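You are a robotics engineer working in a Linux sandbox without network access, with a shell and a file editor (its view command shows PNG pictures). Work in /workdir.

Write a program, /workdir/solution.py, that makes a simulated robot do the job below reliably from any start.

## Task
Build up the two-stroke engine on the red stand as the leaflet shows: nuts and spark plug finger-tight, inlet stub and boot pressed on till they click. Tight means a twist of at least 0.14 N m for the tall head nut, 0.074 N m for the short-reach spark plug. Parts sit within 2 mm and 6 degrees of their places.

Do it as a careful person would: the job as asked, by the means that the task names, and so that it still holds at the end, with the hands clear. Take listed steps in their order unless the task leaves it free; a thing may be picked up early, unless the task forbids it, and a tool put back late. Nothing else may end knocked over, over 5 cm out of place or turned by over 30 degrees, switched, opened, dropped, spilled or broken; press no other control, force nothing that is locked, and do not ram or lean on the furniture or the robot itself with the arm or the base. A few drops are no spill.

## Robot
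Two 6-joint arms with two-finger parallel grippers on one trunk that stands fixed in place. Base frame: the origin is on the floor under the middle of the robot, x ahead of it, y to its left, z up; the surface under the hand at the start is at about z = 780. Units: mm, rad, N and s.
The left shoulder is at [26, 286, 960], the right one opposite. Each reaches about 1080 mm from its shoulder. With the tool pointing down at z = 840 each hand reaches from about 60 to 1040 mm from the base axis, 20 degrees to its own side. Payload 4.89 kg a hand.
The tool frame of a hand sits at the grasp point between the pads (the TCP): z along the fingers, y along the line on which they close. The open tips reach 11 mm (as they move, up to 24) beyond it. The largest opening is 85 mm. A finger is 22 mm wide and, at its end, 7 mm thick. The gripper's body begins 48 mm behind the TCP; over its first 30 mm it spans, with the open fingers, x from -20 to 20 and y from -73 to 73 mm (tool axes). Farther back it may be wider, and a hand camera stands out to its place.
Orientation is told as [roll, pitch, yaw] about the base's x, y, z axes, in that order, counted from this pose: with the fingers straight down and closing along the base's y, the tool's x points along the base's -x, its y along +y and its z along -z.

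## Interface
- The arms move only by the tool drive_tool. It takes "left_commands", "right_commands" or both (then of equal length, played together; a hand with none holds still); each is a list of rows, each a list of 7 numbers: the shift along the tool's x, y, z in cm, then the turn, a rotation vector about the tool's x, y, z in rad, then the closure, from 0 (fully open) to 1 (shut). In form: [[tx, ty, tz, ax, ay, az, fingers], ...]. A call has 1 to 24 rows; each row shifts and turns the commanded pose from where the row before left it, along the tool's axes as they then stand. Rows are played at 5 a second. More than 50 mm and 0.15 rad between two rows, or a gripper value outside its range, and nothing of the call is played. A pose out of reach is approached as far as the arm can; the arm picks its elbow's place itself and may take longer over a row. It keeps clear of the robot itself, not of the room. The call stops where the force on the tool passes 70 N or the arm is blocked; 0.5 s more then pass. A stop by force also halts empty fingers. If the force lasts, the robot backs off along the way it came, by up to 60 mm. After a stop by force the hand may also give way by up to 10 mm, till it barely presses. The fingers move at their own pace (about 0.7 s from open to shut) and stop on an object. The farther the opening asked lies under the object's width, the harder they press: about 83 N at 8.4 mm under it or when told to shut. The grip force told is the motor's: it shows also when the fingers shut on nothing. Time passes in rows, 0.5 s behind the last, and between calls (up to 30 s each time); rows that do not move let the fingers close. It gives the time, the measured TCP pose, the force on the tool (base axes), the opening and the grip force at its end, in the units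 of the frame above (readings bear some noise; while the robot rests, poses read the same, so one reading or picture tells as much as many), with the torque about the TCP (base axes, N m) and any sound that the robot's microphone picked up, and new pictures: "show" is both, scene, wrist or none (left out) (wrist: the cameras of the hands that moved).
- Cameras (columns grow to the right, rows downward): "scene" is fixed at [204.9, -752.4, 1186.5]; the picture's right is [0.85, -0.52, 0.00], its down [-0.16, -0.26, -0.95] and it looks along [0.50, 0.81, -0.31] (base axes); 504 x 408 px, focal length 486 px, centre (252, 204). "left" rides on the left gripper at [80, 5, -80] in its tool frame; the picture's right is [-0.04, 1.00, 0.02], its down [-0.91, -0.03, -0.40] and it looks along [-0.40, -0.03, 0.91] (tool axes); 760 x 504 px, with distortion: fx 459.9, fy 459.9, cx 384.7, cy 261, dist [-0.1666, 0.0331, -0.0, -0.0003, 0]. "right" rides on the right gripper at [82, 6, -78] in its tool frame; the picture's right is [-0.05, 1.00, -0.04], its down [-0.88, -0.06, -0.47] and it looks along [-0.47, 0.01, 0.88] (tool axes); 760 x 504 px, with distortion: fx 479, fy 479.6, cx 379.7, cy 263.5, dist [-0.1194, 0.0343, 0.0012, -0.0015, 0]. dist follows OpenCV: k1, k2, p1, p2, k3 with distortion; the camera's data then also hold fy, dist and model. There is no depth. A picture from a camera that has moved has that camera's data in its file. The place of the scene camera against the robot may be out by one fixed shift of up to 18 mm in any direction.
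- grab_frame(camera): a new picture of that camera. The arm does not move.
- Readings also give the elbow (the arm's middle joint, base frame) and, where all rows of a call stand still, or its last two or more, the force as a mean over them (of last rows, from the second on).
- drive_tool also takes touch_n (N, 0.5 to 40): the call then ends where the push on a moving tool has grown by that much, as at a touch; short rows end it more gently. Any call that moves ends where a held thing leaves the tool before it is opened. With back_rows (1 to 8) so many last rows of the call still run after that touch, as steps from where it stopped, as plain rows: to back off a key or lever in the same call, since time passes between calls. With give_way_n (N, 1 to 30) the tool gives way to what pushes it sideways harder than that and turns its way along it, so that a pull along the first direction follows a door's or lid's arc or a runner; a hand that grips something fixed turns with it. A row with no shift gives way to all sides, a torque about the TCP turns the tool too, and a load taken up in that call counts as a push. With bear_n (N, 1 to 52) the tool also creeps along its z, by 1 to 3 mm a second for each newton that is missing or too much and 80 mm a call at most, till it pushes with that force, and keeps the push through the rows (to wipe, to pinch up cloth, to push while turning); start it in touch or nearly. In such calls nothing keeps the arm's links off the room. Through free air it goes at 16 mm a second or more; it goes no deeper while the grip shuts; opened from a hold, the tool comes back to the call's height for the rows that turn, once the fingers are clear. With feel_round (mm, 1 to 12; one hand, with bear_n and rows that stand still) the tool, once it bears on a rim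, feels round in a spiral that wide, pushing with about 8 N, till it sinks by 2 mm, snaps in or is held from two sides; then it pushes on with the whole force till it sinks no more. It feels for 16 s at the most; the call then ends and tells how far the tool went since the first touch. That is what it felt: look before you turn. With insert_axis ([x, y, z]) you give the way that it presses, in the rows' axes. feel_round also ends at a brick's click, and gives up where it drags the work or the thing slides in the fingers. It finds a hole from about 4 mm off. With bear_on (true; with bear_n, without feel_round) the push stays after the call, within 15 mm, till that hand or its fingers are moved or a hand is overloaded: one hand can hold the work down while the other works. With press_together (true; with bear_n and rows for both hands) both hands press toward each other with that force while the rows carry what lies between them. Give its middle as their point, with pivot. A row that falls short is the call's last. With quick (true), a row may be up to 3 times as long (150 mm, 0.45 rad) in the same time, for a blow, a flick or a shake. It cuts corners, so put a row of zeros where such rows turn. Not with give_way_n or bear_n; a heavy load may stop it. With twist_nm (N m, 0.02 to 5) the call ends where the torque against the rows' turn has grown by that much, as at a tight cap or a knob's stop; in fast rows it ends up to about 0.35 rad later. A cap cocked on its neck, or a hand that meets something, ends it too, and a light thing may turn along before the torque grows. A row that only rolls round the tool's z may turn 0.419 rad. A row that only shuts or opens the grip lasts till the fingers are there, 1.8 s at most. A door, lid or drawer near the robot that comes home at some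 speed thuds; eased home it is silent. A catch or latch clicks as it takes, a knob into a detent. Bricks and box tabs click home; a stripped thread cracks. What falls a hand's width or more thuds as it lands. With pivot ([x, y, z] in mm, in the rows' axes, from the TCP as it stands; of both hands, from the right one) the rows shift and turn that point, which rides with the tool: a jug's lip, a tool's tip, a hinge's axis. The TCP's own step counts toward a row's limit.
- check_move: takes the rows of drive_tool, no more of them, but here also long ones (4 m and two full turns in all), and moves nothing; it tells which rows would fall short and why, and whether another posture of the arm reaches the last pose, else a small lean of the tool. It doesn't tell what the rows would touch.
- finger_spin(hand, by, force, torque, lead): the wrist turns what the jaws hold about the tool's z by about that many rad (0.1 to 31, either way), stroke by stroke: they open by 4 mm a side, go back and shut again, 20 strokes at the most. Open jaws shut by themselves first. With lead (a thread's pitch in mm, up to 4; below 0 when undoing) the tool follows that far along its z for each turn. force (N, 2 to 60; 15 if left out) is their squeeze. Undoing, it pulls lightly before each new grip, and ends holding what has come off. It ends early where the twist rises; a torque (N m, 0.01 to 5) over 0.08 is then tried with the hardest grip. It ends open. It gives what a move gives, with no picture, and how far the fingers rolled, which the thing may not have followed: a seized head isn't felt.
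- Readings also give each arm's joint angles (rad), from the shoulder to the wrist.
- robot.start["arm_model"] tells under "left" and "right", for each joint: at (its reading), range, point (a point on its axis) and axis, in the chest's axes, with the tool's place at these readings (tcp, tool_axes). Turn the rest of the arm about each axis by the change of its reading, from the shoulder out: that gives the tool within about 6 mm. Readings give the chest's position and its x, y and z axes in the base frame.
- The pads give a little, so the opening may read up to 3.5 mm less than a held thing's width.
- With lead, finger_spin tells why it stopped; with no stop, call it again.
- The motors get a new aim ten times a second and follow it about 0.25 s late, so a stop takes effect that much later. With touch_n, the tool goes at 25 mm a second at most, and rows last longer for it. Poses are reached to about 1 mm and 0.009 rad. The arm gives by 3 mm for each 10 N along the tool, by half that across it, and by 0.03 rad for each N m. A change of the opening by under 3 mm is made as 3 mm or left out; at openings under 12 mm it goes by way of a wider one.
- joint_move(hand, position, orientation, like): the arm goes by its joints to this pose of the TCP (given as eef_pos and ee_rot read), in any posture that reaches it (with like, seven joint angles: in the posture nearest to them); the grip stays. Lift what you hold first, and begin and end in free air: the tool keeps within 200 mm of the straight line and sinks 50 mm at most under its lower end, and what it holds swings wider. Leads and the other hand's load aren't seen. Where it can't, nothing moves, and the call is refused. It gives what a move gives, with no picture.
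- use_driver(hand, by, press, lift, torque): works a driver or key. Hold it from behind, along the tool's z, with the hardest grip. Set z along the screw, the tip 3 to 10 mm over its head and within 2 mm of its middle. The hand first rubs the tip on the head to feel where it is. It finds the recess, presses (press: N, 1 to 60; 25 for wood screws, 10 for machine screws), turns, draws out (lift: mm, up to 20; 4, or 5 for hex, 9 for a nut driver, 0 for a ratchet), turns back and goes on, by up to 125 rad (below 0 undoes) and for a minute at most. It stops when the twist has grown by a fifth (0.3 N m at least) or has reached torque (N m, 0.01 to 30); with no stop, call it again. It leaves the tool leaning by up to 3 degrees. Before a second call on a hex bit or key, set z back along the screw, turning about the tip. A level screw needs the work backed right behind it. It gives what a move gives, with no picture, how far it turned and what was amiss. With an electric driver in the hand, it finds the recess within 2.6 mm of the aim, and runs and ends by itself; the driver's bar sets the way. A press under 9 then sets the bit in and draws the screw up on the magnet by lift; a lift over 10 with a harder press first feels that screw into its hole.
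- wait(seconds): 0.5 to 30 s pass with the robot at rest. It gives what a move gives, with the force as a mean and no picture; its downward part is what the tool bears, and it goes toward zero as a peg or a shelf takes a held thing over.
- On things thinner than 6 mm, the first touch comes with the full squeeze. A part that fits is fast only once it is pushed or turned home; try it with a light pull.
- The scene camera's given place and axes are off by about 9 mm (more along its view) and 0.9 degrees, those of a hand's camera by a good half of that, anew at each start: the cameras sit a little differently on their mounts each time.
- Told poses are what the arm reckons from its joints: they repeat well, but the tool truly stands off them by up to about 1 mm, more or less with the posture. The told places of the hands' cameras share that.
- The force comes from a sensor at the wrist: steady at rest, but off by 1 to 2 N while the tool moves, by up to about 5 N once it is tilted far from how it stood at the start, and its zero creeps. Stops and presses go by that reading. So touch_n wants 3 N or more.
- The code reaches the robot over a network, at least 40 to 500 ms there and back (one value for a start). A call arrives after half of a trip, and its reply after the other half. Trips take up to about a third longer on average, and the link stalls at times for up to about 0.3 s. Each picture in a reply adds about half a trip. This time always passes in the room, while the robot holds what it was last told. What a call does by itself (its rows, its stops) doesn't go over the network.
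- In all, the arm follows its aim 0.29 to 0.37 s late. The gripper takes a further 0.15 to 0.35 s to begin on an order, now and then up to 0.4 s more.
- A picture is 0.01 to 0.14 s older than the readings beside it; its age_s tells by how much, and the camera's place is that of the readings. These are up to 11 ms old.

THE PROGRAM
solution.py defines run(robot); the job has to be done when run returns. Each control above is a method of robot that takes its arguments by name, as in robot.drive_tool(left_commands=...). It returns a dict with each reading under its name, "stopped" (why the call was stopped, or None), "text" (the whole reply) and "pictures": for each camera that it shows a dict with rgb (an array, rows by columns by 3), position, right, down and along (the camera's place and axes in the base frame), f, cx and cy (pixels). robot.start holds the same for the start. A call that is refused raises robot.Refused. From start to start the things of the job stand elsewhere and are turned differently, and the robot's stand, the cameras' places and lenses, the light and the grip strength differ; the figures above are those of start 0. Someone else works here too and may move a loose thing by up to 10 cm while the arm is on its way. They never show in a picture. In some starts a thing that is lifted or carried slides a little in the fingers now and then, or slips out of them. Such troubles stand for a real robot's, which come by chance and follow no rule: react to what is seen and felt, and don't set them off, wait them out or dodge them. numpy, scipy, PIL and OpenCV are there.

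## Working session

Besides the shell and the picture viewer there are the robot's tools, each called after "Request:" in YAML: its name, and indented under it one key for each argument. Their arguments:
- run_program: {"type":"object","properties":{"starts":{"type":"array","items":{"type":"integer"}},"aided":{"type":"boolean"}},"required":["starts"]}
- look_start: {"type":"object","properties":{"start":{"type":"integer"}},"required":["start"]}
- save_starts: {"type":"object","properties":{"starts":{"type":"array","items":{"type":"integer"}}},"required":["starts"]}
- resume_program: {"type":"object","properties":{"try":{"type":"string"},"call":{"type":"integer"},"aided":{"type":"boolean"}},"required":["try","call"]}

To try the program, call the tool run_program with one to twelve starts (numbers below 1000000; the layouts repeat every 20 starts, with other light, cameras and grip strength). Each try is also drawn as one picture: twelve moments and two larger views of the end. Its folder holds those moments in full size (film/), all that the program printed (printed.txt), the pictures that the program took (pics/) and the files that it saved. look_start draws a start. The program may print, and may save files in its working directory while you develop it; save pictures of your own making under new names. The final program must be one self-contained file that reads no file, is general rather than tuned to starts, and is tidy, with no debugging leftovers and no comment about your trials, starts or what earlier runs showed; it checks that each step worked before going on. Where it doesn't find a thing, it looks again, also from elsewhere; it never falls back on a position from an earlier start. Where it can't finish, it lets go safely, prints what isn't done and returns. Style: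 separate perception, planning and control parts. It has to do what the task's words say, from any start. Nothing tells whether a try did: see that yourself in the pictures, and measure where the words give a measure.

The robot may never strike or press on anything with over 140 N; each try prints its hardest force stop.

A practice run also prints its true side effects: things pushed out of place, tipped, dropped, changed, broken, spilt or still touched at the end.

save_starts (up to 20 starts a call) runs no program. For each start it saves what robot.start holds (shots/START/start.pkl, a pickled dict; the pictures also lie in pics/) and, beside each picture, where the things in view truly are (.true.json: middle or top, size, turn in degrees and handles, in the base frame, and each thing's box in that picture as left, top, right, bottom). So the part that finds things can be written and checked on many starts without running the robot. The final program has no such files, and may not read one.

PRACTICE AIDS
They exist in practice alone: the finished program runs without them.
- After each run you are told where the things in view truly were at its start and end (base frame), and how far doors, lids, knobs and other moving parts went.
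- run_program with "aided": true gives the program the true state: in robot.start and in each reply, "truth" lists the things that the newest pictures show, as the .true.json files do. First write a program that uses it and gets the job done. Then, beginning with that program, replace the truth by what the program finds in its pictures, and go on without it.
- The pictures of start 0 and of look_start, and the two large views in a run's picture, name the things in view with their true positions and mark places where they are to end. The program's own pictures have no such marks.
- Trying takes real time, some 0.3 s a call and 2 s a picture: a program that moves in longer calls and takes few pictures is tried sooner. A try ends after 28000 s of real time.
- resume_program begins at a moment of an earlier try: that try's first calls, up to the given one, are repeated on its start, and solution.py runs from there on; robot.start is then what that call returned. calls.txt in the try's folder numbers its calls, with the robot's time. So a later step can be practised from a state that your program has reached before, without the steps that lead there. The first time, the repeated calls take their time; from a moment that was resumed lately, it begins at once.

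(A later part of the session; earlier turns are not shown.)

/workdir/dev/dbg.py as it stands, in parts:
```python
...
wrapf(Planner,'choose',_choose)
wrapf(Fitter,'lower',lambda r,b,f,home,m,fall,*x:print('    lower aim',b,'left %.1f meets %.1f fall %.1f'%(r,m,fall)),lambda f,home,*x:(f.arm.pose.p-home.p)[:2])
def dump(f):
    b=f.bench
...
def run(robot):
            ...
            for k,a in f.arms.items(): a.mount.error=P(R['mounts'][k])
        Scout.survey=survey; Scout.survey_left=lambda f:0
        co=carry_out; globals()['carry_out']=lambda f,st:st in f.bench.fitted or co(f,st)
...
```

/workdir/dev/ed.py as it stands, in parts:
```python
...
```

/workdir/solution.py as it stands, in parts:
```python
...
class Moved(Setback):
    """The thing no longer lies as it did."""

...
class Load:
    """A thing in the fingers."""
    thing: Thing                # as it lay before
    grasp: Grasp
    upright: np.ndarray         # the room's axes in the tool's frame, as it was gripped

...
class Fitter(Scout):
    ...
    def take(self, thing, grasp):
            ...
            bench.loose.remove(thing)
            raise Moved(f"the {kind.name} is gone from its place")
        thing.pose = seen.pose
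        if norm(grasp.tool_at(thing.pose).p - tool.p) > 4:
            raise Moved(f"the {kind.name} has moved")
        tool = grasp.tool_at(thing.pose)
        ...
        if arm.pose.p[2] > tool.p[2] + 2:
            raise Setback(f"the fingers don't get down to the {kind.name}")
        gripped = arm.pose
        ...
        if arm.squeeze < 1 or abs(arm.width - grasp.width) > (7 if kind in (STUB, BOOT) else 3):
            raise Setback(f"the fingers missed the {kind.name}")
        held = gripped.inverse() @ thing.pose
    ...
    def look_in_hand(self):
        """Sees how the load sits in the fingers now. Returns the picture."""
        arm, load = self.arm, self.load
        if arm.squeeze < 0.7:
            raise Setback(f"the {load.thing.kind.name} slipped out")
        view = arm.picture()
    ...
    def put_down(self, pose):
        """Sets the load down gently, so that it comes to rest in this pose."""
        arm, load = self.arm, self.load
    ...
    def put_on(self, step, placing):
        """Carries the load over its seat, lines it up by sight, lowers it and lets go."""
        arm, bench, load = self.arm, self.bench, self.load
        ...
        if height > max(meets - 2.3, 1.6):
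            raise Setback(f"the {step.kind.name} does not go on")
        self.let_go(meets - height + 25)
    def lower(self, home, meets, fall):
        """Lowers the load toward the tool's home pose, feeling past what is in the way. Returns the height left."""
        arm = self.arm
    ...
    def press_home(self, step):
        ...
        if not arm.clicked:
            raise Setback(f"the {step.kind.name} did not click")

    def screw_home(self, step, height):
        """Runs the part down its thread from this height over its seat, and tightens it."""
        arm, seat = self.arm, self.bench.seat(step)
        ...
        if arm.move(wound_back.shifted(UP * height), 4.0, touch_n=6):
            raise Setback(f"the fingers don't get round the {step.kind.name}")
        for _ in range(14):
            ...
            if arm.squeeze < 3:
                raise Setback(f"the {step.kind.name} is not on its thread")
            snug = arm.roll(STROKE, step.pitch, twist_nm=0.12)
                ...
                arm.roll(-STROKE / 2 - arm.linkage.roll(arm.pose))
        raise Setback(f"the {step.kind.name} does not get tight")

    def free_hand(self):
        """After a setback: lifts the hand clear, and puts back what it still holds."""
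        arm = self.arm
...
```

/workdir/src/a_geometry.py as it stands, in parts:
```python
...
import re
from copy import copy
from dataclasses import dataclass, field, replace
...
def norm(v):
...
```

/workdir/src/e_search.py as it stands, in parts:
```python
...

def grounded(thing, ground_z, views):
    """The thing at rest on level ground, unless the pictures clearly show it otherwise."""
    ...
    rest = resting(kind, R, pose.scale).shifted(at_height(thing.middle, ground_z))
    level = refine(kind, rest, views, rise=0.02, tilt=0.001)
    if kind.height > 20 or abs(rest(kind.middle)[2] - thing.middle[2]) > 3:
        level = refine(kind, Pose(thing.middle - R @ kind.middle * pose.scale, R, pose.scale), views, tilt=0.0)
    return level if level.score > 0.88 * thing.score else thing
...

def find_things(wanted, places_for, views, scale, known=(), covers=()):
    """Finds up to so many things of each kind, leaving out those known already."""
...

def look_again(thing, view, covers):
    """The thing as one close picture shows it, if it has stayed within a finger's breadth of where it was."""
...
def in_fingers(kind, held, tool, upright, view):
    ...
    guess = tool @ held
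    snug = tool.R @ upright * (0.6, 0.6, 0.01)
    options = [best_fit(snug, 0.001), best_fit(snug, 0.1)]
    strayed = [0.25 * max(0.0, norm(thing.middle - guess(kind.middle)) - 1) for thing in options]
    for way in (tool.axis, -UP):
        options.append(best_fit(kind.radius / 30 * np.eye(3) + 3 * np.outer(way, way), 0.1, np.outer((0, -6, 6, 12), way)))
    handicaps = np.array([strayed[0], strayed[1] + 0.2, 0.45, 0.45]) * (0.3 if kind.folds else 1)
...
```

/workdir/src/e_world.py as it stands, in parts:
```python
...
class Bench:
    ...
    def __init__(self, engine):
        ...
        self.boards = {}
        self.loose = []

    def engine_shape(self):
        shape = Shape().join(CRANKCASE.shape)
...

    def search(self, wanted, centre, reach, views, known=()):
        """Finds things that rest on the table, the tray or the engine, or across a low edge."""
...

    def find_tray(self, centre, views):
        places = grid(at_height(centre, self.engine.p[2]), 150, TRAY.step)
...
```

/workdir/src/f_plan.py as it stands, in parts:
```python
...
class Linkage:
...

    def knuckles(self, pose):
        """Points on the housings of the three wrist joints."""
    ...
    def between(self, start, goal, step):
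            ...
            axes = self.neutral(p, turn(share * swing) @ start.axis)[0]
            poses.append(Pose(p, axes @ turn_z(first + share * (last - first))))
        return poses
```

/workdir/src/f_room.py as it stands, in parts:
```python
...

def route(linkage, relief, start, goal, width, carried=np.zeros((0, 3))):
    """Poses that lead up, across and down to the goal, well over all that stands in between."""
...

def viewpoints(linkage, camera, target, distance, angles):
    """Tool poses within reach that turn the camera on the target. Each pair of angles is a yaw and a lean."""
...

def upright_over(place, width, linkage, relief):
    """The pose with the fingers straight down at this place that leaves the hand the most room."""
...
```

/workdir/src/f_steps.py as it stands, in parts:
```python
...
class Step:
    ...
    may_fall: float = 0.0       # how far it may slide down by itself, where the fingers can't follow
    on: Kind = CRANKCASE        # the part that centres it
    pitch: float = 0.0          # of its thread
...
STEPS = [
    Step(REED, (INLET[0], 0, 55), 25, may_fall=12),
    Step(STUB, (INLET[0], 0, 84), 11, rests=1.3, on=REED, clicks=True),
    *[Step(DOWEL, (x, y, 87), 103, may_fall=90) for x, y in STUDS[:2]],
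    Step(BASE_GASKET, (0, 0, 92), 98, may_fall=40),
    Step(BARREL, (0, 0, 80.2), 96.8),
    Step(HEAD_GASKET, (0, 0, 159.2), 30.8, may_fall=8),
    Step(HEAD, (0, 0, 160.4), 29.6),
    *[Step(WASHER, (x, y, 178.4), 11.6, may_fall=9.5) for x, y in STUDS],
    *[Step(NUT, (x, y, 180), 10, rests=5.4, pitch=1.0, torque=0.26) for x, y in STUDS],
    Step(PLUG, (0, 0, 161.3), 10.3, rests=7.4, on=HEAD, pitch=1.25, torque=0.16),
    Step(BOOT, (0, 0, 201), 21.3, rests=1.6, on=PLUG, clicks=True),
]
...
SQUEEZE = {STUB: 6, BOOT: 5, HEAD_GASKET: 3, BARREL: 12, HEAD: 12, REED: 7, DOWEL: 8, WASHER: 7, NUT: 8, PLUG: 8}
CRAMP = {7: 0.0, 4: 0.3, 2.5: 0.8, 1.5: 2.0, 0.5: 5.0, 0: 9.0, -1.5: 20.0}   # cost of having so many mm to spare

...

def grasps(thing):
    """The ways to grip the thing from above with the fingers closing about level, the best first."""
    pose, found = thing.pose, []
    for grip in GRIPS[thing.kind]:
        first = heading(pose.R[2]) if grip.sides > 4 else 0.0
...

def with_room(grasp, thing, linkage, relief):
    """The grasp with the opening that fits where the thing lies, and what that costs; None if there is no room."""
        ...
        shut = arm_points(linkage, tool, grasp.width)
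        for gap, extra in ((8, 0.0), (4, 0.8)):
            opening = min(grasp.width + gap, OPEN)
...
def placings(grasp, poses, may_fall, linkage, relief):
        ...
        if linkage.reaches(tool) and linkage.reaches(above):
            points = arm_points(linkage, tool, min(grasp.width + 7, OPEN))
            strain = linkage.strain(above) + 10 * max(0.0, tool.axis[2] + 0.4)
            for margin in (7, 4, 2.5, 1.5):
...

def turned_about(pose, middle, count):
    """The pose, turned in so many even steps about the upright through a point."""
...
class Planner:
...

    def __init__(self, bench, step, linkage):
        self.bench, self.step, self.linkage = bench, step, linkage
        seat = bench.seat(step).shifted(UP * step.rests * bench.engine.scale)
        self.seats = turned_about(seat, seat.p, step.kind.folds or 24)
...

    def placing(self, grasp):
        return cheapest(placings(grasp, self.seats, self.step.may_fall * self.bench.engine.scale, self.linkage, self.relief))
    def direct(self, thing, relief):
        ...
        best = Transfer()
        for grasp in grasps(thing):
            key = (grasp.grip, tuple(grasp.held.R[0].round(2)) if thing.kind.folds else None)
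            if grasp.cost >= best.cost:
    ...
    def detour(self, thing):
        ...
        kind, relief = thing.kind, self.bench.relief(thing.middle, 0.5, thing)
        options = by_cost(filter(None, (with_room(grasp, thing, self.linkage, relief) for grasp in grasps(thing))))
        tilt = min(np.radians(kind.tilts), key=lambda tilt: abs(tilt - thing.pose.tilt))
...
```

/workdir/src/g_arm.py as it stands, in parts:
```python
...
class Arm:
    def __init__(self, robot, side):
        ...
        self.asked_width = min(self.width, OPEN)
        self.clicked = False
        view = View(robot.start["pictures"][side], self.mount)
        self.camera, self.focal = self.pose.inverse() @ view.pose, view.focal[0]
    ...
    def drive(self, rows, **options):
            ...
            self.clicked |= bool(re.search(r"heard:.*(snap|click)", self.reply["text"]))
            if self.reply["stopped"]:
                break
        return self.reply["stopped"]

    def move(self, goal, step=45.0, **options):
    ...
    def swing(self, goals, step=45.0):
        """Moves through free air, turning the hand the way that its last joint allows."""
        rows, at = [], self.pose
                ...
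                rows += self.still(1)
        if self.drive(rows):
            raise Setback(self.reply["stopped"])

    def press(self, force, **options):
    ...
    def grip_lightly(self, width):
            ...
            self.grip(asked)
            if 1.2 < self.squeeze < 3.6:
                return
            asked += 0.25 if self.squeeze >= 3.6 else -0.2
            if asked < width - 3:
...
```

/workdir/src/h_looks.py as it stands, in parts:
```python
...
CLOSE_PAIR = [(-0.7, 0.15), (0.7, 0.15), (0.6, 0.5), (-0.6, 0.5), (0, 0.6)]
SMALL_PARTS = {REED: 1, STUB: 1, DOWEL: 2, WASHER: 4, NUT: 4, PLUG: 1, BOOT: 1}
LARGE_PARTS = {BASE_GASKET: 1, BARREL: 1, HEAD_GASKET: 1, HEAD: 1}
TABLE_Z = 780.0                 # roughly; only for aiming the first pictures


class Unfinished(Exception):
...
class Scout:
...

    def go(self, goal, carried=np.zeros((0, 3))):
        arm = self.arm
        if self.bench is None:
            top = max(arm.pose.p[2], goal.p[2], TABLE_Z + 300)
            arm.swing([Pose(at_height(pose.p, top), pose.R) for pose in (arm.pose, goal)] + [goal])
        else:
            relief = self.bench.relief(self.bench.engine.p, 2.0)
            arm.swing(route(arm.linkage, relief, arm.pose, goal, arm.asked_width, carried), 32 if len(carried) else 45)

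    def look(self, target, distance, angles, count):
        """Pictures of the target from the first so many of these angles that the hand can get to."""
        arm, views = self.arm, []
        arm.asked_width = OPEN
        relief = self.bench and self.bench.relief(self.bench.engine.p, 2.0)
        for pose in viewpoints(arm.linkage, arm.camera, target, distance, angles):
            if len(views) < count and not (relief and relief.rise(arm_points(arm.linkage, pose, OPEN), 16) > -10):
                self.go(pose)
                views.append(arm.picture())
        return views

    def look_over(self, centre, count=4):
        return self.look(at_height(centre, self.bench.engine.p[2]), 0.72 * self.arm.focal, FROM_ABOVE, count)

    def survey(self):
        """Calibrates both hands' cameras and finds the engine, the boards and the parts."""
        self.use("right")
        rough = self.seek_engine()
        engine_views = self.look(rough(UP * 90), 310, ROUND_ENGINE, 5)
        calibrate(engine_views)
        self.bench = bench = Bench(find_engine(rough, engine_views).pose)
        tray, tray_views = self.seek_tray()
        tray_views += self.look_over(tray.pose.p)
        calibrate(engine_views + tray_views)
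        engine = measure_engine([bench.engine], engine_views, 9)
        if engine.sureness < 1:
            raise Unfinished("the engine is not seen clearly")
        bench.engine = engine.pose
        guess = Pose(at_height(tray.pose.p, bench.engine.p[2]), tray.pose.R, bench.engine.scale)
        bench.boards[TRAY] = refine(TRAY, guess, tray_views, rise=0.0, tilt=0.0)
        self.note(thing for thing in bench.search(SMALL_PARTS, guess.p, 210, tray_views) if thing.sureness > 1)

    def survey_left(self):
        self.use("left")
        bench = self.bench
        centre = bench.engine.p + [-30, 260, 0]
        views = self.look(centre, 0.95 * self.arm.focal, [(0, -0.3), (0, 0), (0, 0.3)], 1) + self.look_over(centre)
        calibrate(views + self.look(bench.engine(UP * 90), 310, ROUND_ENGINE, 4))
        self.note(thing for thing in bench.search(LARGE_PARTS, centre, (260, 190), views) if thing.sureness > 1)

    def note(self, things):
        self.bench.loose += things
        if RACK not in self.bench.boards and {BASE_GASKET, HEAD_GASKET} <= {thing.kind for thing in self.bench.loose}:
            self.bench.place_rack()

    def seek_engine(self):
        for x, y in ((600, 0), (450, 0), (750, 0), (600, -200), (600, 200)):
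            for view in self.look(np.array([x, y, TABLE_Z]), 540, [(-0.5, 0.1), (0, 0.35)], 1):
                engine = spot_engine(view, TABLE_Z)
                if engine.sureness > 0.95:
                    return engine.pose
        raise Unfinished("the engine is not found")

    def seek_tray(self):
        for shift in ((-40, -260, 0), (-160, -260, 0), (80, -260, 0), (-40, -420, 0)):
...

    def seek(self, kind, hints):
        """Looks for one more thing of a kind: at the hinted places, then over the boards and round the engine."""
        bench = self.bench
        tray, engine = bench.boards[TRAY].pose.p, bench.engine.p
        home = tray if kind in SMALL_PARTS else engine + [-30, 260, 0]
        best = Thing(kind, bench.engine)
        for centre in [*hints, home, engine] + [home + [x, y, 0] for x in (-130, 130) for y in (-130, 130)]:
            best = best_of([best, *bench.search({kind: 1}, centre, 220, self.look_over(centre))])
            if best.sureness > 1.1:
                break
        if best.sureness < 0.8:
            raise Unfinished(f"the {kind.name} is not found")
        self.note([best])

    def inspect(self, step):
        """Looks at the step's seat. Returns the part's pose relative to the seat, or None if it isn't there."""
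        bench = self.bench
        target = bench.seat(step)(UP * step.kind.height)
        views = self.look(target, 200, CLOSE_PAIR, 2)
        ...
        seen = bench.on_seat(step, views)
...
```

```bash
cd /workdir/dev && python3 - <<'E'
from ed import *
sub('src/e_search.py','''    snug = tool.R @ upright * (0.6, 0.6, 0.01)
    options = [best_fit(snug, 0.001), best_fit(snug, 0.1)]''','''    snug, sway = tool.R @ upright * (0.6, 0.6, 0.01), 1 / kind.radius
    options = [best_fit(snug, 0.001), best_fit(snug, sway)]''','np.outer(way, way), 0.1,','np.outer(way, way), sway,')
sub('src/e_search.py','def grounded(thing, ground_z, views):','def grounded(thing, ground_z, views, covers):',
'refine(kind, rest, views, rise','refine(kind, rest, views, covers, rise',
'R, pose.scale), views, tilt=0.0)','R, pose.scale), views, covers, tilt=0.0)')
cut('src/e_search.py','def find_things','def look_again','''def find_things(wanted, places_for, views, scale, known, covers, doubted):
    """Finds up to so many things of each kind, leaving out those known already."""
    found = []
    seen = [thing for kind, count in wanted.items()
            for thing in candidates(kind, places_for(kind), views, scale, count, covers)]
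    for thing in seen:
        thing.score *= 0.7 ** sum(overlap(thing, other) for other in doubted)
    for thing in sorted(seen, key=lambda thing: -thing.sureness):
        room = sum(other.kind is thing.kind for other in found) < wanted[thing.kind]
        if room and not any(overlap(thing, other) for other in [*found, *known]):
            found.append(thing)
    return found


''')
sub('src/e_world.py','''        self.loose = []
''','''        self.loose = []
        self.doubted = []                       # things that a close look did not bear out
''')
cut('src/e_world.py','    def search(','    def find_tray','''    def search(self, wanted, centre, reach, views):
        """Finds things that rest on the table, the tray or the engine, or across a low edge."""
        covers = self.covers() + [(TRAY.shape, self.boards[TRAY].pose)]
        ground = Relief(self.engine.p[2], covers, centre, 2.0, cells=400)
        fitted = [Thing(step.kind, self.engine @ pose) for step, pose in self.fitted.items()]
        known = [*self.loose, *self.boards.values(), *fitted, Thing(CRANKCASE, self.engine)]
        known += [Thing(WASHER, self.seat(step)) for step in STEPS if step.kind is WASHER]   # bare seats look alike

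        def places_for(kind):
            places = grid(at_height(centre, 0), reach, kind.step)
            for thing in known:
                if thing.kind is kind:
                    places = places[norm((places - thing.middle)[:, :2]) > 8]
            low, high = ground.heights(places, -6), ground.heights(places, 20)
            edge = (high - low > 4) & (high - low < 18)
            levels = np.r_[ground.heights(places), high[edge], (low + high)[edge] / 2]
            return np.vstack([places, places[edge], places[edge]]) + np.outer(levels, UP)

        found = find_things(wanted, places_for, views, self.engine.scale, known, covers, self.doubted)
        return [grounded(thing, ground.heights(thing.middle[None])[0], views, covers) for thing in found]

''')
# ---- planning
sub('src/f_plan.py','''    def knuckles(''','''    def drawn_in(self, pose):
        """The pose, brought nearer on the level if the arm would have to stretch fully for it."""
        out = self.neutral(pose.p, pose.axis)[2] - self.base
        return pose.shifted(-unit(out * FLAT) * max(0.0, norm(out[:2]) - np.sqrt((self.span - 2) ** 2 - out[2] ** 2)))

    def knuckles(''','poses.append(Pose(p, axes @ turn_z(first + share * (last - first))))','poses.append(self.drawn_in(Pose(p, axes @ turn_z(first + share * (last - first)))))')
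cut('src/f_room.py','def route','def viewpoints','''def route(linkage, relief, start, goal, width, carried):
    """Poses that lead up, across and down to the goal, well over all that stands in between."""
    level = 18 + max(pose.p[2] + relief.rise(np.vstack([arm_points(linkage, pose, width), pose(carried)]), 16)
                     for pose in [start, *linkage.between(start, goal, 15.0)])
    return [pose.shifted(UP * max(0.0, level - pose.p[2])) for pose in (start, goal)] + [goal]


''')
cut('src/f_room.py','def upright_over',None,'')
sub('src/f_steps.py','Step(BOOT, (0, 0, 201), 21.3, rests=1.6,','Step(BOOT, (0, 0, 197.4), 24.9, rests=1.5,',
'11.6, may_fall=9.5)','11.6, may_fall=9.0)','30.8, may_fall=8)','30.8, may_fall=12)',
'''CRAMP = {''','''PRESSES = {                     # how the fingertips bear on a part's top to press it down
    REED: grips(12, [0], [40], [0]),
    STUB: grips(20, [0], [32], [0]),
    DOWEL: grips(7.2, [0.5, 0.7], [14], [0], [0, -4]),
    BASE_GASKET: grips(52, [0, 0.3], [1.2], [0], sides=4),
    BARREL: grips(44, [0, 0.3], [79], [0], sides=4),
    HEAD_GASKET: grips(46, [0, 0.3], [1.2], [0], sides=4),
    HEAD: grips(46, [0, 0.3], [23.6], [0], sides=4),
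    WASHER: grips(7.5, [0], [1.6], [0]),
    BOOT: grips(0, [0], [44], [0]),
}
CRAMP = {''')
sub('src/f_steps.py','''def grasps(thing):
    """The ways to grip the thing from above with the fingers closing about level, the best first."""
    pose, found = thing.pose, []
    for grip in GRIPS[thing.kind]:''','''def grasps(thing, choices):
    """The ways to put these grips on the thing from above with the fingers closing about level, the best first."""
    pose, found = thing.pose, []
    for grip in choices:''',
'''    def __init__(self, bench, step, linkage):
        self.bench, self.step, self.linkage = bench, step, linkage
''','''    def __init__(self, bench, step, linkage, failed=()):
        self.bench, self.step, self.linkage, self.failed = bench, step, linkage, failed
''','''    def placing(self, grasp):''','''    def grasps(self, thing):
        """The ways to take the thing; grips that have failed in this step count as worse."""
        return by_cost(replace(grasp, cost=grasp.cost + 1.5 * self.failed.count(grasp.grip))
                       for grasp in grasps(thing, GRIPS[thing.kind]))

    def pressing(self):
        """How to put the fingertips on the seated part; None if there is no room for that."""
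        part = Thing(self.step.kind, self.bench.seat(self.step).shifted(UP * 2))
        options = (with_room(grasp, part, self.linkage, self.relief, (0,)) for grasp in grasps(part, PRESSES[part.kind]))
        return cheapest(filter(None, options))

    def placing(self, grasp):''',
'''        for grasp in grasps(thing):
            key''','''        for grasp in self.grasps(thing):
            key''','relief) for grasp in grasps(thing))))','relief) for grasp in self.grasps(thing))))',
'def with_room(grasp, thing, linkage, relief):','def with_room(grasp, thing, linkage, relief, gaps=(8, 4)):',
'for gap, extra in ((8, 0.0), (4, 0.8)):','for gap, extra in zip(gaps, (0.0, 0.8)):',
'''            points = arm_points(linkage, tool, min(grasp.width + 7, OPEN))
''','''            points = np.vstack([arm_points(linkage, tool, min(grasp.width + gap, OPEN)) for gap in (0, 7)])
''',
'''def turned_about(''','''def following(tool, before, after):
    """The tool's pose for a thing that turns out to lie otherwise. How a round thing is rolled doesn't matter."""
    R = after.pose.R @ before.pose.R.T if before.kind.folds else turn_between(before.pose.axis, after.pose.axis)
    return Pose(after.middle + R @ (tool.p - before.middle), R @ tool.R)


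def turned_about(''')
# ---- arm
sub('src/g_arm.py','''        """Moves through free air, turning the hand the way that its last joint allows."""''','''        """Moves through free air, turning the hand the way that its last joint allows. Returns why it was stopped."""''',
'''        if self.drive(rows):
            raise Setback(self.reply["stopped"])
''','''        return self.drive(rows)

    def jiggle(self, radius):
        """Circles twice on the level."""
        ring = [self.pose.shifted(turn_z(angle)[:, 0] * radius) for angle in np.arange(16) * np.pi / 4]
        self.drive([self.rows(a, b)[0] for a, b in zip([self.pose] + ring, ring + [self.pose])])
''','1.2 < self.squeeze < 3.6','1.2 < self.squeeze < 3.1','self.squeeze >= 3.6','self.squeeze >= 3.1')
# ---- looks
cut('src/h_looks.py','    def go(','    def look_over','''    def go(self, goal, carried=np.zeros((0, 3))):
        """Moves the hand over all that is in the way. `carried` are points on its load, in the tool's frame."""
        arm = self.arm
        for _ in range(2):
            way = route(arm.linkage, self.relief(), arm.pose, goal, arm.asked_width, carried)
            stopped = arm.swing(way, 32 if len(carried) else 45)
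            if stopped and (len(carried) or "left the tool" not in stopped):
                raise Setback(stopped)
            if norm(goal.p - arm.pose.p) < 8:
                return
        raise Setback("the hand does not get to its place")

    def relief(self):
        """The heights of all that is known to stand about; before anything is known, a safe level."""
        return self.bench.relief(self.bench.engine.p, 2.0) if self.bench else Relief(TABLE_Z + 240, [], np.zeros(3), 2.0, cells=2)

    def look(self, target, distance, angles, count):
        """Pictures of the target from the first so many of these angles that the hand can get to."""
        arm, relief, views = self.arm, self.relief(), []
        arm.asked_width = OPEN
        for pose in viewpoints(arm.linkage, relief, arm.camera, target, distance, angles):
            with suppress(Setback):
                self.go(pose)
                views.append(arm.picture())
            if len(views) == count:
                break
        return views

''')
cut('src/f_room.py','def viewpoints',None,'''def viewpoints(linkage, relief, camera, target, distance, angles):
    """Free tool poses that turn the camera on the target, one for each pair of a yaw and a lean that can be had."""
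    outward = heading(target - linkage.base)
    for yaw, lean in angles:
        R = tool_axes(outward + yaw, lean)
        for factor in (1.0, 1.12, 1.25, 1.4):
            pose = Pose(target - R @ camera(unit([0, -0.12, 1]) * distance * factor), R)
            if linkage.reaches(pose) and relief.rise(arm_points(linkage, pose, OPEN), 16) < -10:
                yield pose
                break


''')
sub('src/a_geometry.py','from copy import copy','from contextlib import suppress\nfrom copy import copy')
cut('src/h_looks.py','    def survey(self)','    def seek_tray','''    def survey(self):
        """Calibrates both hands' cameras and finds the engine, the boards and the parts."""
        self.survey_right()
        self.survey_left()

    def survey_right(self):
        self.use("right")
        rough, far_view = self.seek_engine()
        engine_views = self.look(rough(UP * 90), 310, ROUND_ENGINE, 5)
        calibrate([far_view] + engine_views)
        self.bench = bench = Bench(find_engine(rough, engine_views).pose)
        tray, tray_views = self.seek_tray()
        tray_views += self.look_over(tray.pose.p)
        calibrate([far_view] + engine_views + tray_views)
        engine = find_engine(bench.engine, engine_views)
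        if engine.sureness < 0.9:
            raise Unfinished("the engine is not seen clearly")
        bench.engine = engine.pose
        guess = Pose(at_height(tray.pose.p, bench.engine.p[2]), tray.pose.R, bench.engine.scale)
        bench.boards[TRAY] = refine(TRAY, guess, tray_views, rise=0.0, tilt=0.0)
        self.note([thing for thing in bench.search(SMALL_PARTS, guess.p, 210, tray_views) if thing.sureness > 1])

    def survey_left(self):
        self.use("left")
        bench = self.bench
        centre = bench.engine.p + [-30, 260, 0]
        views = self.look(centre, 0.95 * self.arm.focal, [(0, -0.3), (0, 0), (0, 0.3)], 1) + self.look_over(centre)
        calibrate(views + self.look(bench.engine(UP * 90), 310, ROUND_ENGINE, 4))
        self.note([thing for thing in bench.search(LARGE_PARTS, centre, (260, 190), views) if thing.sureness > 1])

    def note(self, things):
        """Adds newly found things to what is known of the bench."""
        self.bench.loose += things
        if RACK not in self.bench.boards and {BASE_GASKET, HEAD_GASKET} <= {thing.kind for thing in self.bench.loose}:
            self.bench.place_rack()
        for thing in things:
            if thing.kind is BARREL:
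                self.seek_exhaust(thing)

    def seek_exhaust(self, barrel):
        """Looks at the barrel from more and more sides, till it is plain which way round it stands."""
        views = []
        for angles in ROUND_BARREL:
            views += self.look(barrel.middle, 270, [angles], 1)
            barrel.pose, lead = exhaust_side(barrel, views)
            if lead > 40:
                return

    def seek_engine(self):
        for x, y in ((600, 0), (450, 0), (750, 0), (600, -200), (600, 200)):
            for view in self.look(np.array([x, y, TABLE_Z]), 540, [(-0.5, 0.1), (0, 0.35)], 1):
                engine = spot_engine(view, TABLE_Z)
                if engine.sureness > 0.95:
                    return engine.pose, view
        raise Unfinished("the engine is not found")

''')
cut('src/h_looks.py','    def seek(self',None,'''    def seek(self, kind, hints):
        """Looks for one more thing of a kind: at the hinted places, then over its board and round the engine."""
        bench = self.bench
        tray, engine = bench.boards[TRAY].pose.p, bench.engine.p
        home = tray if kind in SMALL_PARTS else engine + [-30, 260, 0]
        around = [middle + [x, y, 0] for middle in (home, engine) for x in (-130, 130) for y in (-130, 130)]
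        best = Thing(kind, bench.engine)
        for tried, centre in enumerate([*hints, home, engine, *around]):
            best = best_of([best, *bench.search({kind: 1}, centre, 220, self.look_over(centre))])
            if best.sureness > 1.0 - 0.03 * tried:
                return self.note([best])
        raise Unfinished(f"the {kind.name} is not found")

    def inspect(self, step, expected):
        """Looks at the step's seat. Returns the part's pose relative to the seat, or None if it isn't there."""
        bench = self.bench
        target = bench.seat(step)(UP * step.kind.height)
        views = self.look(target, 200, CLOSE_PAIR, 2)
        if not views:
            raise Unfinished(f"the seat of the {step.kind.name} cannot be seen")
        bench.follow_engine(views, target, [(step.kind.shape, bench.seat(step))])
        seen = bench.on_seat(step, views)
        return bench.seat(step).inverse() @ seen.pose if seen.sureness > (0.65 if expected else 1.02) else None


''')
sub('src/h_looks.py','''SMALL_PARTS = {''','''ROUND_BARREL = [(0, -0.55), (0, -0.95), (1.6, 0.0), (0, 0.2), (-1.6, 0.0), (-0.8, 0.1), (0.8, 0.1), (2.4, 0.0)]
SMALL_PARTS = {''')
E
python3 - <<'E'
import sys; sys.path.insert(0,'/workdir/dev')
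from data import *
for s in range(20):
    E,Y=[Pose(*x) for x in pickle.load(open(f'/workdir/dev/cal/w{s}.pkl','rb'))]
    print(s,E.p[:2].round(),'%.0f %.3f'%(np.degrees(E.yaw),E.scale),Y.p[:2].round(),end=' | ')
G=loadrun('021_start3'); print([G.L['log'][i]['tool'][0].round() for i in range(6)])
E
```

```text
0 [636.  34.] -82 0.944 [ 641. -211.] | 1 [482. 131.] -84 0.941 [ 462. -124.] | 2 [471. -44.] -88 1.069 [ 508. -306.] | 3 [683.  15.] -92 0.941 [ 641. -264.] | 4 [710. -33.] -96 1.040 [ 672. -306.] | 5 [673. -54.] -103 0.938 [ 594. -303.] | 6 [504.   7.] -97 0.941 [ 390. -239.] | 7 [672.  80.] -93 0.977 [ 632. -168.] | 8 [584. 108.] -79 1.000 [ 602. -167.] | 9 [474. 116.] -86 0.975 [ 452. -132.] | 10 [673.  50.] -107 1.055 [ 555. -215.] | 11 [625. -49.] -68 0.958 [ 634. -325.] | 12 [767. -23.] -32 0.947 [ 690. -274.] | 13 [454.  87.] -86 0.926 [ 432. -165.] | 14 [453.  13.] -100 0.956 [ 406. -260.] | 15 [654.  79.] -84 0.984 [ 615. -194.] | 16 [696.  24.] -86 1.020 [ 669. -239.] | 17 [763. -96.] -74 1.019 [ 649. -373.] | 18 [645.  90.] -85 1.006 [ 665. -186.] | 19 [684. -76.] -34 0.976 [ 653. -353.] | [array([ 474.,    0., 1212.]), array([ 633.,   55., 1078.]), array([ 548.,  -65., 1032.]), array([ 683.,  -46., 1078.]), array([ 622.,  -97., 1052.]), array([ 628.,   -8., 1080.])]
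```

```bash
cd /workdir && cat > src/i_hands.py <<'E'
# =====================================================================================
# Control: handling the parts
# =====================================================================================

STROKE = 5.2                    # turn of the wrist in one stroke
SPIN_GRIPS = {NUT: (13.0, 9.0), PLUG: (12.4, 41.0)}   # width, and height of the fingertips over the part's foot


class Moved(Setback):
    """The thing no longer lies as it did."""


@dataclass
class Load:
    """A thing in the fingers."""
    thing: Thing                # as it lay before
    grasp: Grasp
    upright: np.ndarray         # the room's axes in the tool's frame, as it was gripped
    squeeze: float

    @property
    def points(self):
        return self.grasp.held(self.thing.kind.shape.skin)


class Fitter(Scout):
    def __init__(self, robot):
        super().__init__(robot)
        self.load = None
        self.astray = None      # a thing that has got away, as it was last known

    def holds_load(self):
        return bool(self.load) and self.arm.squeeze > min(3.0, 0.4 * self.load.squeeze) and not self.arm.emptied

    def sight(self, thing, grasp):
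        """Takes a last look at the thing from just above it. Returns where to grip it, and how deep that lies."""
        arm, bench, kind = self.arm, self.bench, thing.kind
        planned = grasp.tool_at(thing.pose)
        depth = bench.relief(thing.middle, 1.0).rise(arm_points(arm.linkage, planned, grasp.width), 6)
        arm.asked_width = grasp.opening
        self.go(planned.shifted(UP * (depth + 14)))
        seen = look_again(thing, arm.picture(), bench.bodies([]))
        if seen.sureness < 0.7:
            bench.loose.remove(thing)
            bench.doubted.append(thing)
            self.astray = thing
            raise Moved(f"the {kind.name} is gone from its place")
        tool, thing.pose = following(planned, thing, seen), seen.pose
        if norm(tool.p - planned.p) > 4 or norm(turn_vector(tool.R.T @ planned.R)) > 0.3:
            raise Moved(f"the {kind.name} has moved")
        return tool, depth

    def take(self, thing, grasp):
        arm, kind = self.arm, thing.kind
        tool, depth = self.sight(thing, grasp)
        arm.settle(tool.shifted(UP * (depth + 3)))
        bottom = tool.shifted(-UP * 2) if kind.height < 2 and grasp.grip.past <= 0 else tool
        for _ in range(2):
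            if arm.pose.p[2] > bottom.p[2] + 0.5:
                arm.move(bottom, 4.0, touch_n=4)
        if arm.pose.p[2] > tool.p[2] + 2:
            raise Setback(f"the fingers don't get down to the {kind.name}")
        if kind in SQUEEZE:
            arm.grip(grasp.width - SQUEEZE[kind])
        else:
            arm.grip_lightly(grasp.width)
        self.bench.loose.remove(thing)
        if arm.squeeze < 1 or abs(arm.width - grasp.width) > (7 if kind in (STUB, BOOT) else 3.2):
            self.astray = thing
            raise Setback(f"the fingers missed the {kind.name}")
        held = arm.pose.inverse() @ thing.pose
        held.p[1] = grasp.held.p[1]
        self.load, arm.emptied = Load(thing, replace(grasp, held=held), arm.pose.R.T, arm.squeeze), False
        arm.rise(depth + 15, 8.0)
        self.look_in_hand()

    def look_in_hand(self):
        """Sees how the load sits in the fingers now. Returns the picture."""
        arm, load = self.arm, self.load
        if not self.holds_load():
            raise Setback(f"the {load.thing.kind.name} slipped out")
        view = arm.picture()
        seen = in_fingers(load.thing.kind, load.grasp.held, arm.pose, load.upright, view)
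        if seen.sureness > 0.7 and load.thing.kind is not BOOT:
            load.grasp.held = seen.pose
        return view

    def let_go(self, rise):
        self.arm.grip(self.load.grasp.width + 7)
        self.load = None
        self.arm.rise(rise)

    def put_down(self, pose):
        """Sets the load down gently, so that it comes to rest in this pose."""
        arm, load = self.arm, self.load
        tool = load.grasp.tool_at(pose)
        self.go(tool.shifted(UP * 32), load.points)
        arm.move(tool.shifted(-UP * 0.5), 4.0, touch_n=4)
        self.bench.loose.append(Thing(load.thing.kind, arm.pose @ load.grasp.held))
        self.let_go(30)

    def put_on(self, step, placing):
        """Carries the load over its seat, lines it up by sight, lowers it and lets go."""
        arm, bench, load = self.arm, self.bench, self.load
        turned = Pose(UP * step.rests, bench.engine.R.T @ placing.part.R)
        meets = (step.meets - step.rests) * bench.engine.scale
        for attempt in range(3):
            self.go(load.grasp.tool_at(bench.seat(step) @ turned).shifted(UP * (meets + 14)), load.points)
            view = self.look_in_hand()
            covers = [(step.kind.shape, arm.pose @ load.grasp.held)]
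            bench.follow_engine([view], bench.seat(step)(UP * step.meets), covers, 1.0 if attempt else 0.3)
            home = load.grasp.tool_at(bench.seat(step) @ turned)
            arm.settle(home.shifted(UP * (meets + 2.5)))
            height = self.lower(step, home, meets, placing.fall)
            if step.kind is WASHER and self.holds_load():
                self.look_in_hand()
                height = (arm.pose @ load.grasp.held).p[2] - bench.seat(step).p[2]
            if not self.holds_load():
                raise Setback(f"the {step.kind.name} slipped out")
            if height < max(min(meets - 1.8, placing.fall + 5), 1.6):
                return self.let_go(meets - height + 25)
            arm.rise(meets + 8 - height, 8.0)
        raise Setback(f"the {step.kind.name} does not go on")

    def lower(self, step, home, meets, fall):
        """Lowers the load toward the tool's home pose, feeling past what is in the way. Returns the height left."""
        arm = self.arm

        def height():
            return arm.pose.p[2] - home.p[2]

        for _ in range(12):
            entering = height() > meets - 4
            end = max(fall - 1, meets - 6) if entering else fall - 1
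            stopped = arm.rise(end - height(), 2.0 if entering else 5.0, touch_n=4.5)
            before = height()
            if before < fall + 1 or before < min(fall + 3, meets - 2.5) or not self.holds_load():
                break
            if stopped:
                arm.press(8)
                if height() > before - 1:
                    arm.press(8, feel_round=3.5)
                if height() > before - 1 and before < meets - 5:
                    arm.press(25)
                if height() > before - 1:
                    break
        if step.kind is BASE_GASKET:
            arm.rise(1.5)
            arm.jiggle(1.3)     # its corners tend to catch on the dowels
        elif step.pushed and fall < 1 and height() < 5 and self.holds_load():
            arm.press(step.pushed)
        return height()

    def press_on(self, step, height):
        """Presses the part home with the fingertips, from this height over its seat."""
        arm, seat = self.arm, self.bench.seat(step)
        grasp = Planner(self.bench, step, arm.linkage).pressing()
        if not grasp:
            raise Setback(f"there is no room to press on the {step.kind.name}")
        tool = grasp.tool_at(seat)
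        above = max(height, step.meets - step.kind.height) * seat.scale + 6
        arm.asked_width = grasp.width
        self.go(tool.shifted(UP * (above + 4)))
        arm.settle(tool.shifted(UP * above))
        arm.move(tool.shifted(-UP * 3), 5.0, touch_n=5)
        for force in (20, 38, 52) if step.clicks else (step.pushed or 8,):
            if not (step.clicks and arm.clicked) and arm.pose.p[2] > tool.p[2] - 6:
                arm.press(force)
        if step.clicks and not arm.clicked and arm.pose.p[2] > tool.p[2] - 6:
            arm.move(tool.shifted(-UP * 19), 2.0)
        self.go(tool.shifted(UP * (above + 10)))
        if step.clicks and not arm.clicked:
            raise Setback(f"the {step.kind.name} did not click")

    def screw_home(self, step, height):
        """Runs the part down its thread from this height over its seat, and tightens it."""
        arm, seat = self.arm, self.bench.seat(step)
        width, tips, height = np.multiply([*SPIN_GRIPS[step.kind], height], seat.scale)
        place = seat.p + UP * (tips + tip_reach(width))
        wound_back = Pose(place, arm.linkage.neutral(place, -UP)[0] @ turn_z(-STROKE / 2))
        arm.asked_width = width + 8
        self.go(wound_back.shifted(UP * (height + step.kind.height - tips + 12)))
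        arm.settle(wound_back.shifted(UP * (height + step.kind.height - tips + 5)))
        if arm.move(wound_back.shifted(UP * height), 4.0, touch_n=6):
            raise Setback(f"the fingers don't get round the {step.kind.name}")
        for _ in range(14):
            arm.settle(wound_back.shifted(UP * height))
            arm.grip(width - 5)
            if arm.squeeze < 3:
                raise Setback(f"the {step.kind.name} is not on its thread")
            snug = arm.roll(STROKE, step.pitch, twist_nm=0.12)
            arm.grip(width + 7)
            turned = arm.linkage.roll(arm.pose) + STROKE / 2
            height = max(0.0, height - step.pitch * turned / (2 * np.pi))
            arm.roll(STROKE / 2 - turned if snug else -turned)
            if snug and arm.tighten(step.pitch, step.torque):
                return arm.rise(step.kind.height - tips + 15)
            if snug:
                arm.roll(-STROKE / 2 - arm.linkage.roll(arm.pose))
        raise Setback(f"the {step.kind.name} does not get tight")

    def free_hand(self):
        """After a setback: lifts the hand clear, and puts back what it still holds."""
        arm = self.arm
        if self.holds_load():
            with suppress(Setback):
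                arm.rise(15, 8.0)
                return self.put_down(self.load.thing.pose)
        if self.load:
            self.astray, self.load = Thing(self.load.thing.kind, arm.pose @ self.load.grasp.held), None
        arm.grip(arm.width + 5)
        arm.rise(25, 10.0)


E
cat > src/j_job.py <<'E'
# =====================================================================================
# The job
# =====================================================================================

def bring_part(fitter, step, failed):
    """Takes one part of the step's kind to its seat, if need be by way of a free spot."""
    bench = fitter.bench
    for _ in range(10):
        astray, fitter.astray = fitter.astray, None
        if astray:
            fitter.seek(astray.kind, [astray.middle])
        if not any(thing.kind is step.kind for thing in bench.loose):
            if not fitter.seek(step.kind, fitter.haunts(step.kind)):
                raise Unfinished(f"the {step.kind.name} is not found")
        planner = Planner(bench, step, fitter.arm.linkage, failed)
        transfer = planner.choose()
        if not transfer.thing:
            raise Unfinished(f"the fingers cannot get at the {step.kind.name}")
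        failed.append(transfer.grasp.grip)
        try:
            fitter.take(transfer.thing, transfer.grasp)
        except Moved as news:
            print(f"  {news}")
        failed.pop()
        if fitter.load and transfer.to_seat:
            return fitter.put_on(step, planner.placing(fitter.load.grasp) or transfer.placing)
        if fitter.load:
            fitter.put_down(transfer.placing.part)
    raise Setback(f"the {step.kind.name} could not be taken")


def carry_out(fitter, step):
    """Does one step of the leaflet, and sees that the part sits as it should."""
    bench = fitter.bench
    fitter.use("right" if step.kind in SMALL_PARTS else "left")
    fitter.arm.clicked = False
    offset, failed = None, []       # the part's pose relative to its seat, once it is seen there
    for _ in range(6):
        redone = placed = offset is not None
        fastened = False
        try:
            if not placed:
                bring_part(fitter, step, failed)
                placed = True
            if step.pitch:
                fitter.screw_home(step, offset.p[2] if redone else step.rests)
            elif step.clicks or redone:
                fitter.press_on(step, offset.p[2] if redone else step.meets)
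            fastened = True
        except Setback as setback:
            print(f"  {setback}")
            fitter.free_hand()
        offset = fitter.inspect(step, placed)
        if offset is None:
            fitter.astray = Thing(step.kind, bench.seat(step)) if placed else fitter.astray
            continue
        fitter.astray = None
        if offset.p[2] < (step.slack if redone else 1.7) and (fastened or not (step.clicks or step.pitch)):
            bench.fitted[step] = bench.engine.inverse() @ bench.seat(step) @ offset
            return
    raise Unfinished(f"the {step.kind.name} does not get onto its seat")


def run(robot):
    fitter = Fitter(robot)
    try:
        fitter.survey()
        for step in STEPS:
            carry_out(fitter, step)
            print(f"{step.kind.name}: on")
    except (Unfinished, Setback, robot.Refused) as reason:
        left = [step.kind.name for step in STEPS if not fitter.bench or step not in fitter.bench.fitted]
        print(f"Stopped: {reason}. Not done: {', '.join(left)}.")
        fitter.free_hand()
    with suppress(Setback):
        fitter.park()
E
cd dev && python3 - <<'E'
from ed import *
cut('src/h_looks.py','    def seek(self','    def inspect','''    def haunts(self, kind):
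        """The places over which to look for a thing of this kind: its board first, then farther afield."""
        tray, engine = self.bench.boards[TRAY].pose.p, self.bench.engine.p
        home = tray if kind in SMALL_PARTS else engine + RACK_SIDE
        return [home, engine] + [middle + [x, y, 0] for middle in (home, engine) for x in (-130, 130) for y in (-130, 130)]

    def seek(self, kind, places):
        """Looks for one more thing of a kind round each of these places in turn. Returns whether it is found."""
        best = Thing(kind, self.bench.engine)
        for tried, centre in enumerate(places):
            views = self.look_over(centre)
            best = best_of([best, *(views and self.bench.search({kind: 1}, centre, 220, views))])
            if best.sureness > 0.95 - 0.03 * tried:
                self.note([best])
                return True
        return False

''')
sub('src/h_looks.py','centre = bench.engine.p + [-30, 260, 0]','centre = bench.engine.p + RACK_SIDE','''TABLE_Z = 780.0                 # roughly; only for aiming the first pictures
''','''TABLE_Z = 780.0                 # roughly; only for aiming the first pictures
RACK_SIDE = (-30, 260, 0)       # likewise: the large parts lie to the left of the engine, the small ones to its right
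''')
sub('src/g_arm.py','''        self.clicked = False
''','''        self.clicked = False        # whether a click has been heard
        self.emptied = False        # whether a held thing has left the fingers
''','''            if self.reply["stopped"]:
                break
''','''            if self.reply["stopped"]:
                self.emptied |= "left the tool" in self.reply["stopped"]
                break
''')
sub('src/f_steps.py','''    on: Kind = CRANKCASE ''','''    slack: float = 3.0          # height at which it may seem to stand when it has been pressed down again
    pushed: float = 0.0         # force with which it is pushed onto its seat before the fingers let go
    on: Kind = CRANKCASE ''','25, may_fall=12)','25, may_fall=12, pushed=8)','103, may_fall=90)','103, may_fall=90, pushed=18)',
'98, may_fall=40)','98, may_fall=40, slack=10)','(0, 0, 80.2), 96.8)','(0, 0, 80.2), 96.8, pushed=15)')
s=open('dbg.py').read()
s=s.replace("lambda r,b,f,home,m,fall,*x:print('    lower aim',b,'left %.1f meets %.1f fall %.1f'%(r,m,fall)),lambda f,home,*x:","lambda r,b,f,st,home,m,fall,*x:print('    lower aim',b,'left %.1f meets %.1f fall %.1f'%(r,m,fall)),lambda f,st,home,*x:")
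s=s.replace("; Scout.survey_left=lambda f:0","")
s=s.replace("def dump(f):","""wrapf(None,'exhaust_side',lambda r,b,t,V:print('  exhaust',len(V),'%.0f lead %.0f'%(np.degrees(r[0].yaw),r[1]),[x['yaw'] for x in STATE.get('truth') or [] if x['name'][:4]=='finn']))
def dump(f):""")
open('dbg.py','w').write(s)
E
head -3 t7.py | tail -2; ls; python3 - <<'E'
import pickle
L=pickle.load(open('/workdir/runs/021_start3/log.pkl','rb')); pickle.dump(L['states'][0]['model'],open('/workdir/dev/cal/model.pkl','wb'))
E
sed -i "2s/.*/MODEL=pickle.load(open('cal\/model.pkl','rb'))/" t7.py; time FIND=1 ./all.sh t7.py
```

```text
exec(open('dbg.py').read().split('def arms')[0].split('def look')[1].split('\n',4)[4])
N={'reed':REED,'gree':BASE_GASKET,'finn':BARREL,'copp':HEAD_GASKET,'cyli':HEAD,'holl':DOWEL,'head':WASHER,'rubb':STUB,'tall':NUT}
all.sh
base.py
cal
cam.py
data.py
dbg.py
e1.py
e2.py
e3.py
ed.py
odd.sh
sh.py
st.sh
t1.py
t10.py
t11.py
t12.py
t13.py
t14.py
t15.py
t16.py
t2.py
t3.py
t4.py
t5.py
t6.py
t7.py
t8.py
t9.py
t_cal.py
t_fing.py
x0.py
x1.py
x2.py
x3.py
0 TR 65 RE 66 IN 76 DO 72 WA 83 82 82 81 NU 55 55 54 50 SP 55 BO 73 BA 82 HE 82 BA 81 HE 59 t 37
1 TR 73 RE 75 IN 80 DO 66 63? WA 80 76 73 63 NU 57 55 53 51 SP 57 BO 78 BA 89 HE 86 BA 87 HE 44 t 36
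2 TR 69 RE 72 IN 76 DO 71 64 WA 81 80 79 79 NU 55 56 55 49 SP 51 BO 66 BA 91 HE 90 BA 88 HE 71 t 36
3 TR 72 RE 72 IN 79 DO 62 53 WA 84 83 82 81 NU 50 54 52 51 SP 50 BO 70 BA 91 HE 89 BA 85 HE 66 t 36
4 TR 71 RE 68 IN 72 DO 57 46 WA 83 82 81 80 NU 43 42 40 32 SP 47 BO 69 BA 75 HE 75 BA 71 HE 63 t 36
5 TR 73 RE 75 IN 76 DO 69 60 WA 85 84 84 82? NU 58 54 48? 57 SP 52 BO 76 BA 67 HE 73 BA 72 HE 38 t 35
6 TR 75 RE 69 IN 80 DO 69? 59 WA 90 89 86 86 NU 60 59? 60? 54 SP 58 BO 76 BA 93 HE 89 BA 85 HE 72 t 36
7 TR 73 RE 72 IN 76 DO 57 54 WA 81 80 78 79 NU 54 52 49 49 SP 46 BO 76 BA 84 HE 79 BA 76 HE 57 t 38
8 TR 67 RE 68 IN 72 DO 63 65 WA 83 82 83 80 NU 52 50 47 47 SP 50 BO 68 BA 89 HE 90 BA 89 HE 67 t 36
9 TR 70 RE 79 IN 78 DO 67 63 WA 77 80 78 76? NU 54 53 47 47 SP 60 BO 68 BA 81 HE 86 BA 83 HE 66 t 37
10 TR 66 RE 46 IN 73 DO 62 59? WA 71 69 70 69 NU 54 52 52 50 SP 51 BO 66 BA 87 HE 79 BA 84 HE 64 t 37
11 TR 63 RE 66 IN 73 DO 59 56 WA 83 83 83 83 NU 55 57 55 52 SP 50 BO 69 BA 84 HE 85 BA 85 HE 59 t 36
12 TR 64 RE 70 IN 71 DO 64 51 WA 85 84 84 84 NU 51 48 46 45 SP 48 BO 74 BA 86 HE 87 BA 81 HE 67 t 36
13 TR 54 RE 67 IN 71 DO 54 55 WA 75 75 73 73 NU 52 50 46 42 SP 52 BO 70 BA 87 HE 79 BA 82 HE 69 t 37
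14 TR 67 RE 77 IN 71 DO 67 67 WA 90 89 86 85 NU 52 51 48 45 SP 53 BO 75 BA 80 HE 82 BA 85 HE 66 t 37
15 TR 71 RE 73 IN 78 DO 68 63 WA 80 80 80 79 NU 54 56 54 54 SP 57 BO 70 BA 85 HE 89 BA 81 HE 66 t 37
16 TR 72 RE 75 IN 78 DO 73 63 WA 77 77 76 74 NU 55 52 50 48 SP 54 BO 70 BA 78 HE 79 BA 78 HE 63 t 37
17 TR 64 RE 78 IN 79 DO 71 64 WA 81 81 81 80 NU 59 57 56 48 SP 62 BO 73 BA 87 HE 83 BA 81 HE 62 t 36
18 TR 70 RE 76 IN 75 DO 65 42 WA 81 79 80 78 NU 50 51 51 47 SP 54 BO 67 BA 80 HE 73 BA 73 HE 59 t 36
19 TR 65 RE 58 IN 70 DO 53 48 WA 81 83 82 81 NU 47 40 46 26? SP 51 BO 67 BA 91 HE 90 BA 83 HE 68 t 38
real	6m10.310s
user	12m7.826s
sys	0m0.922s
```

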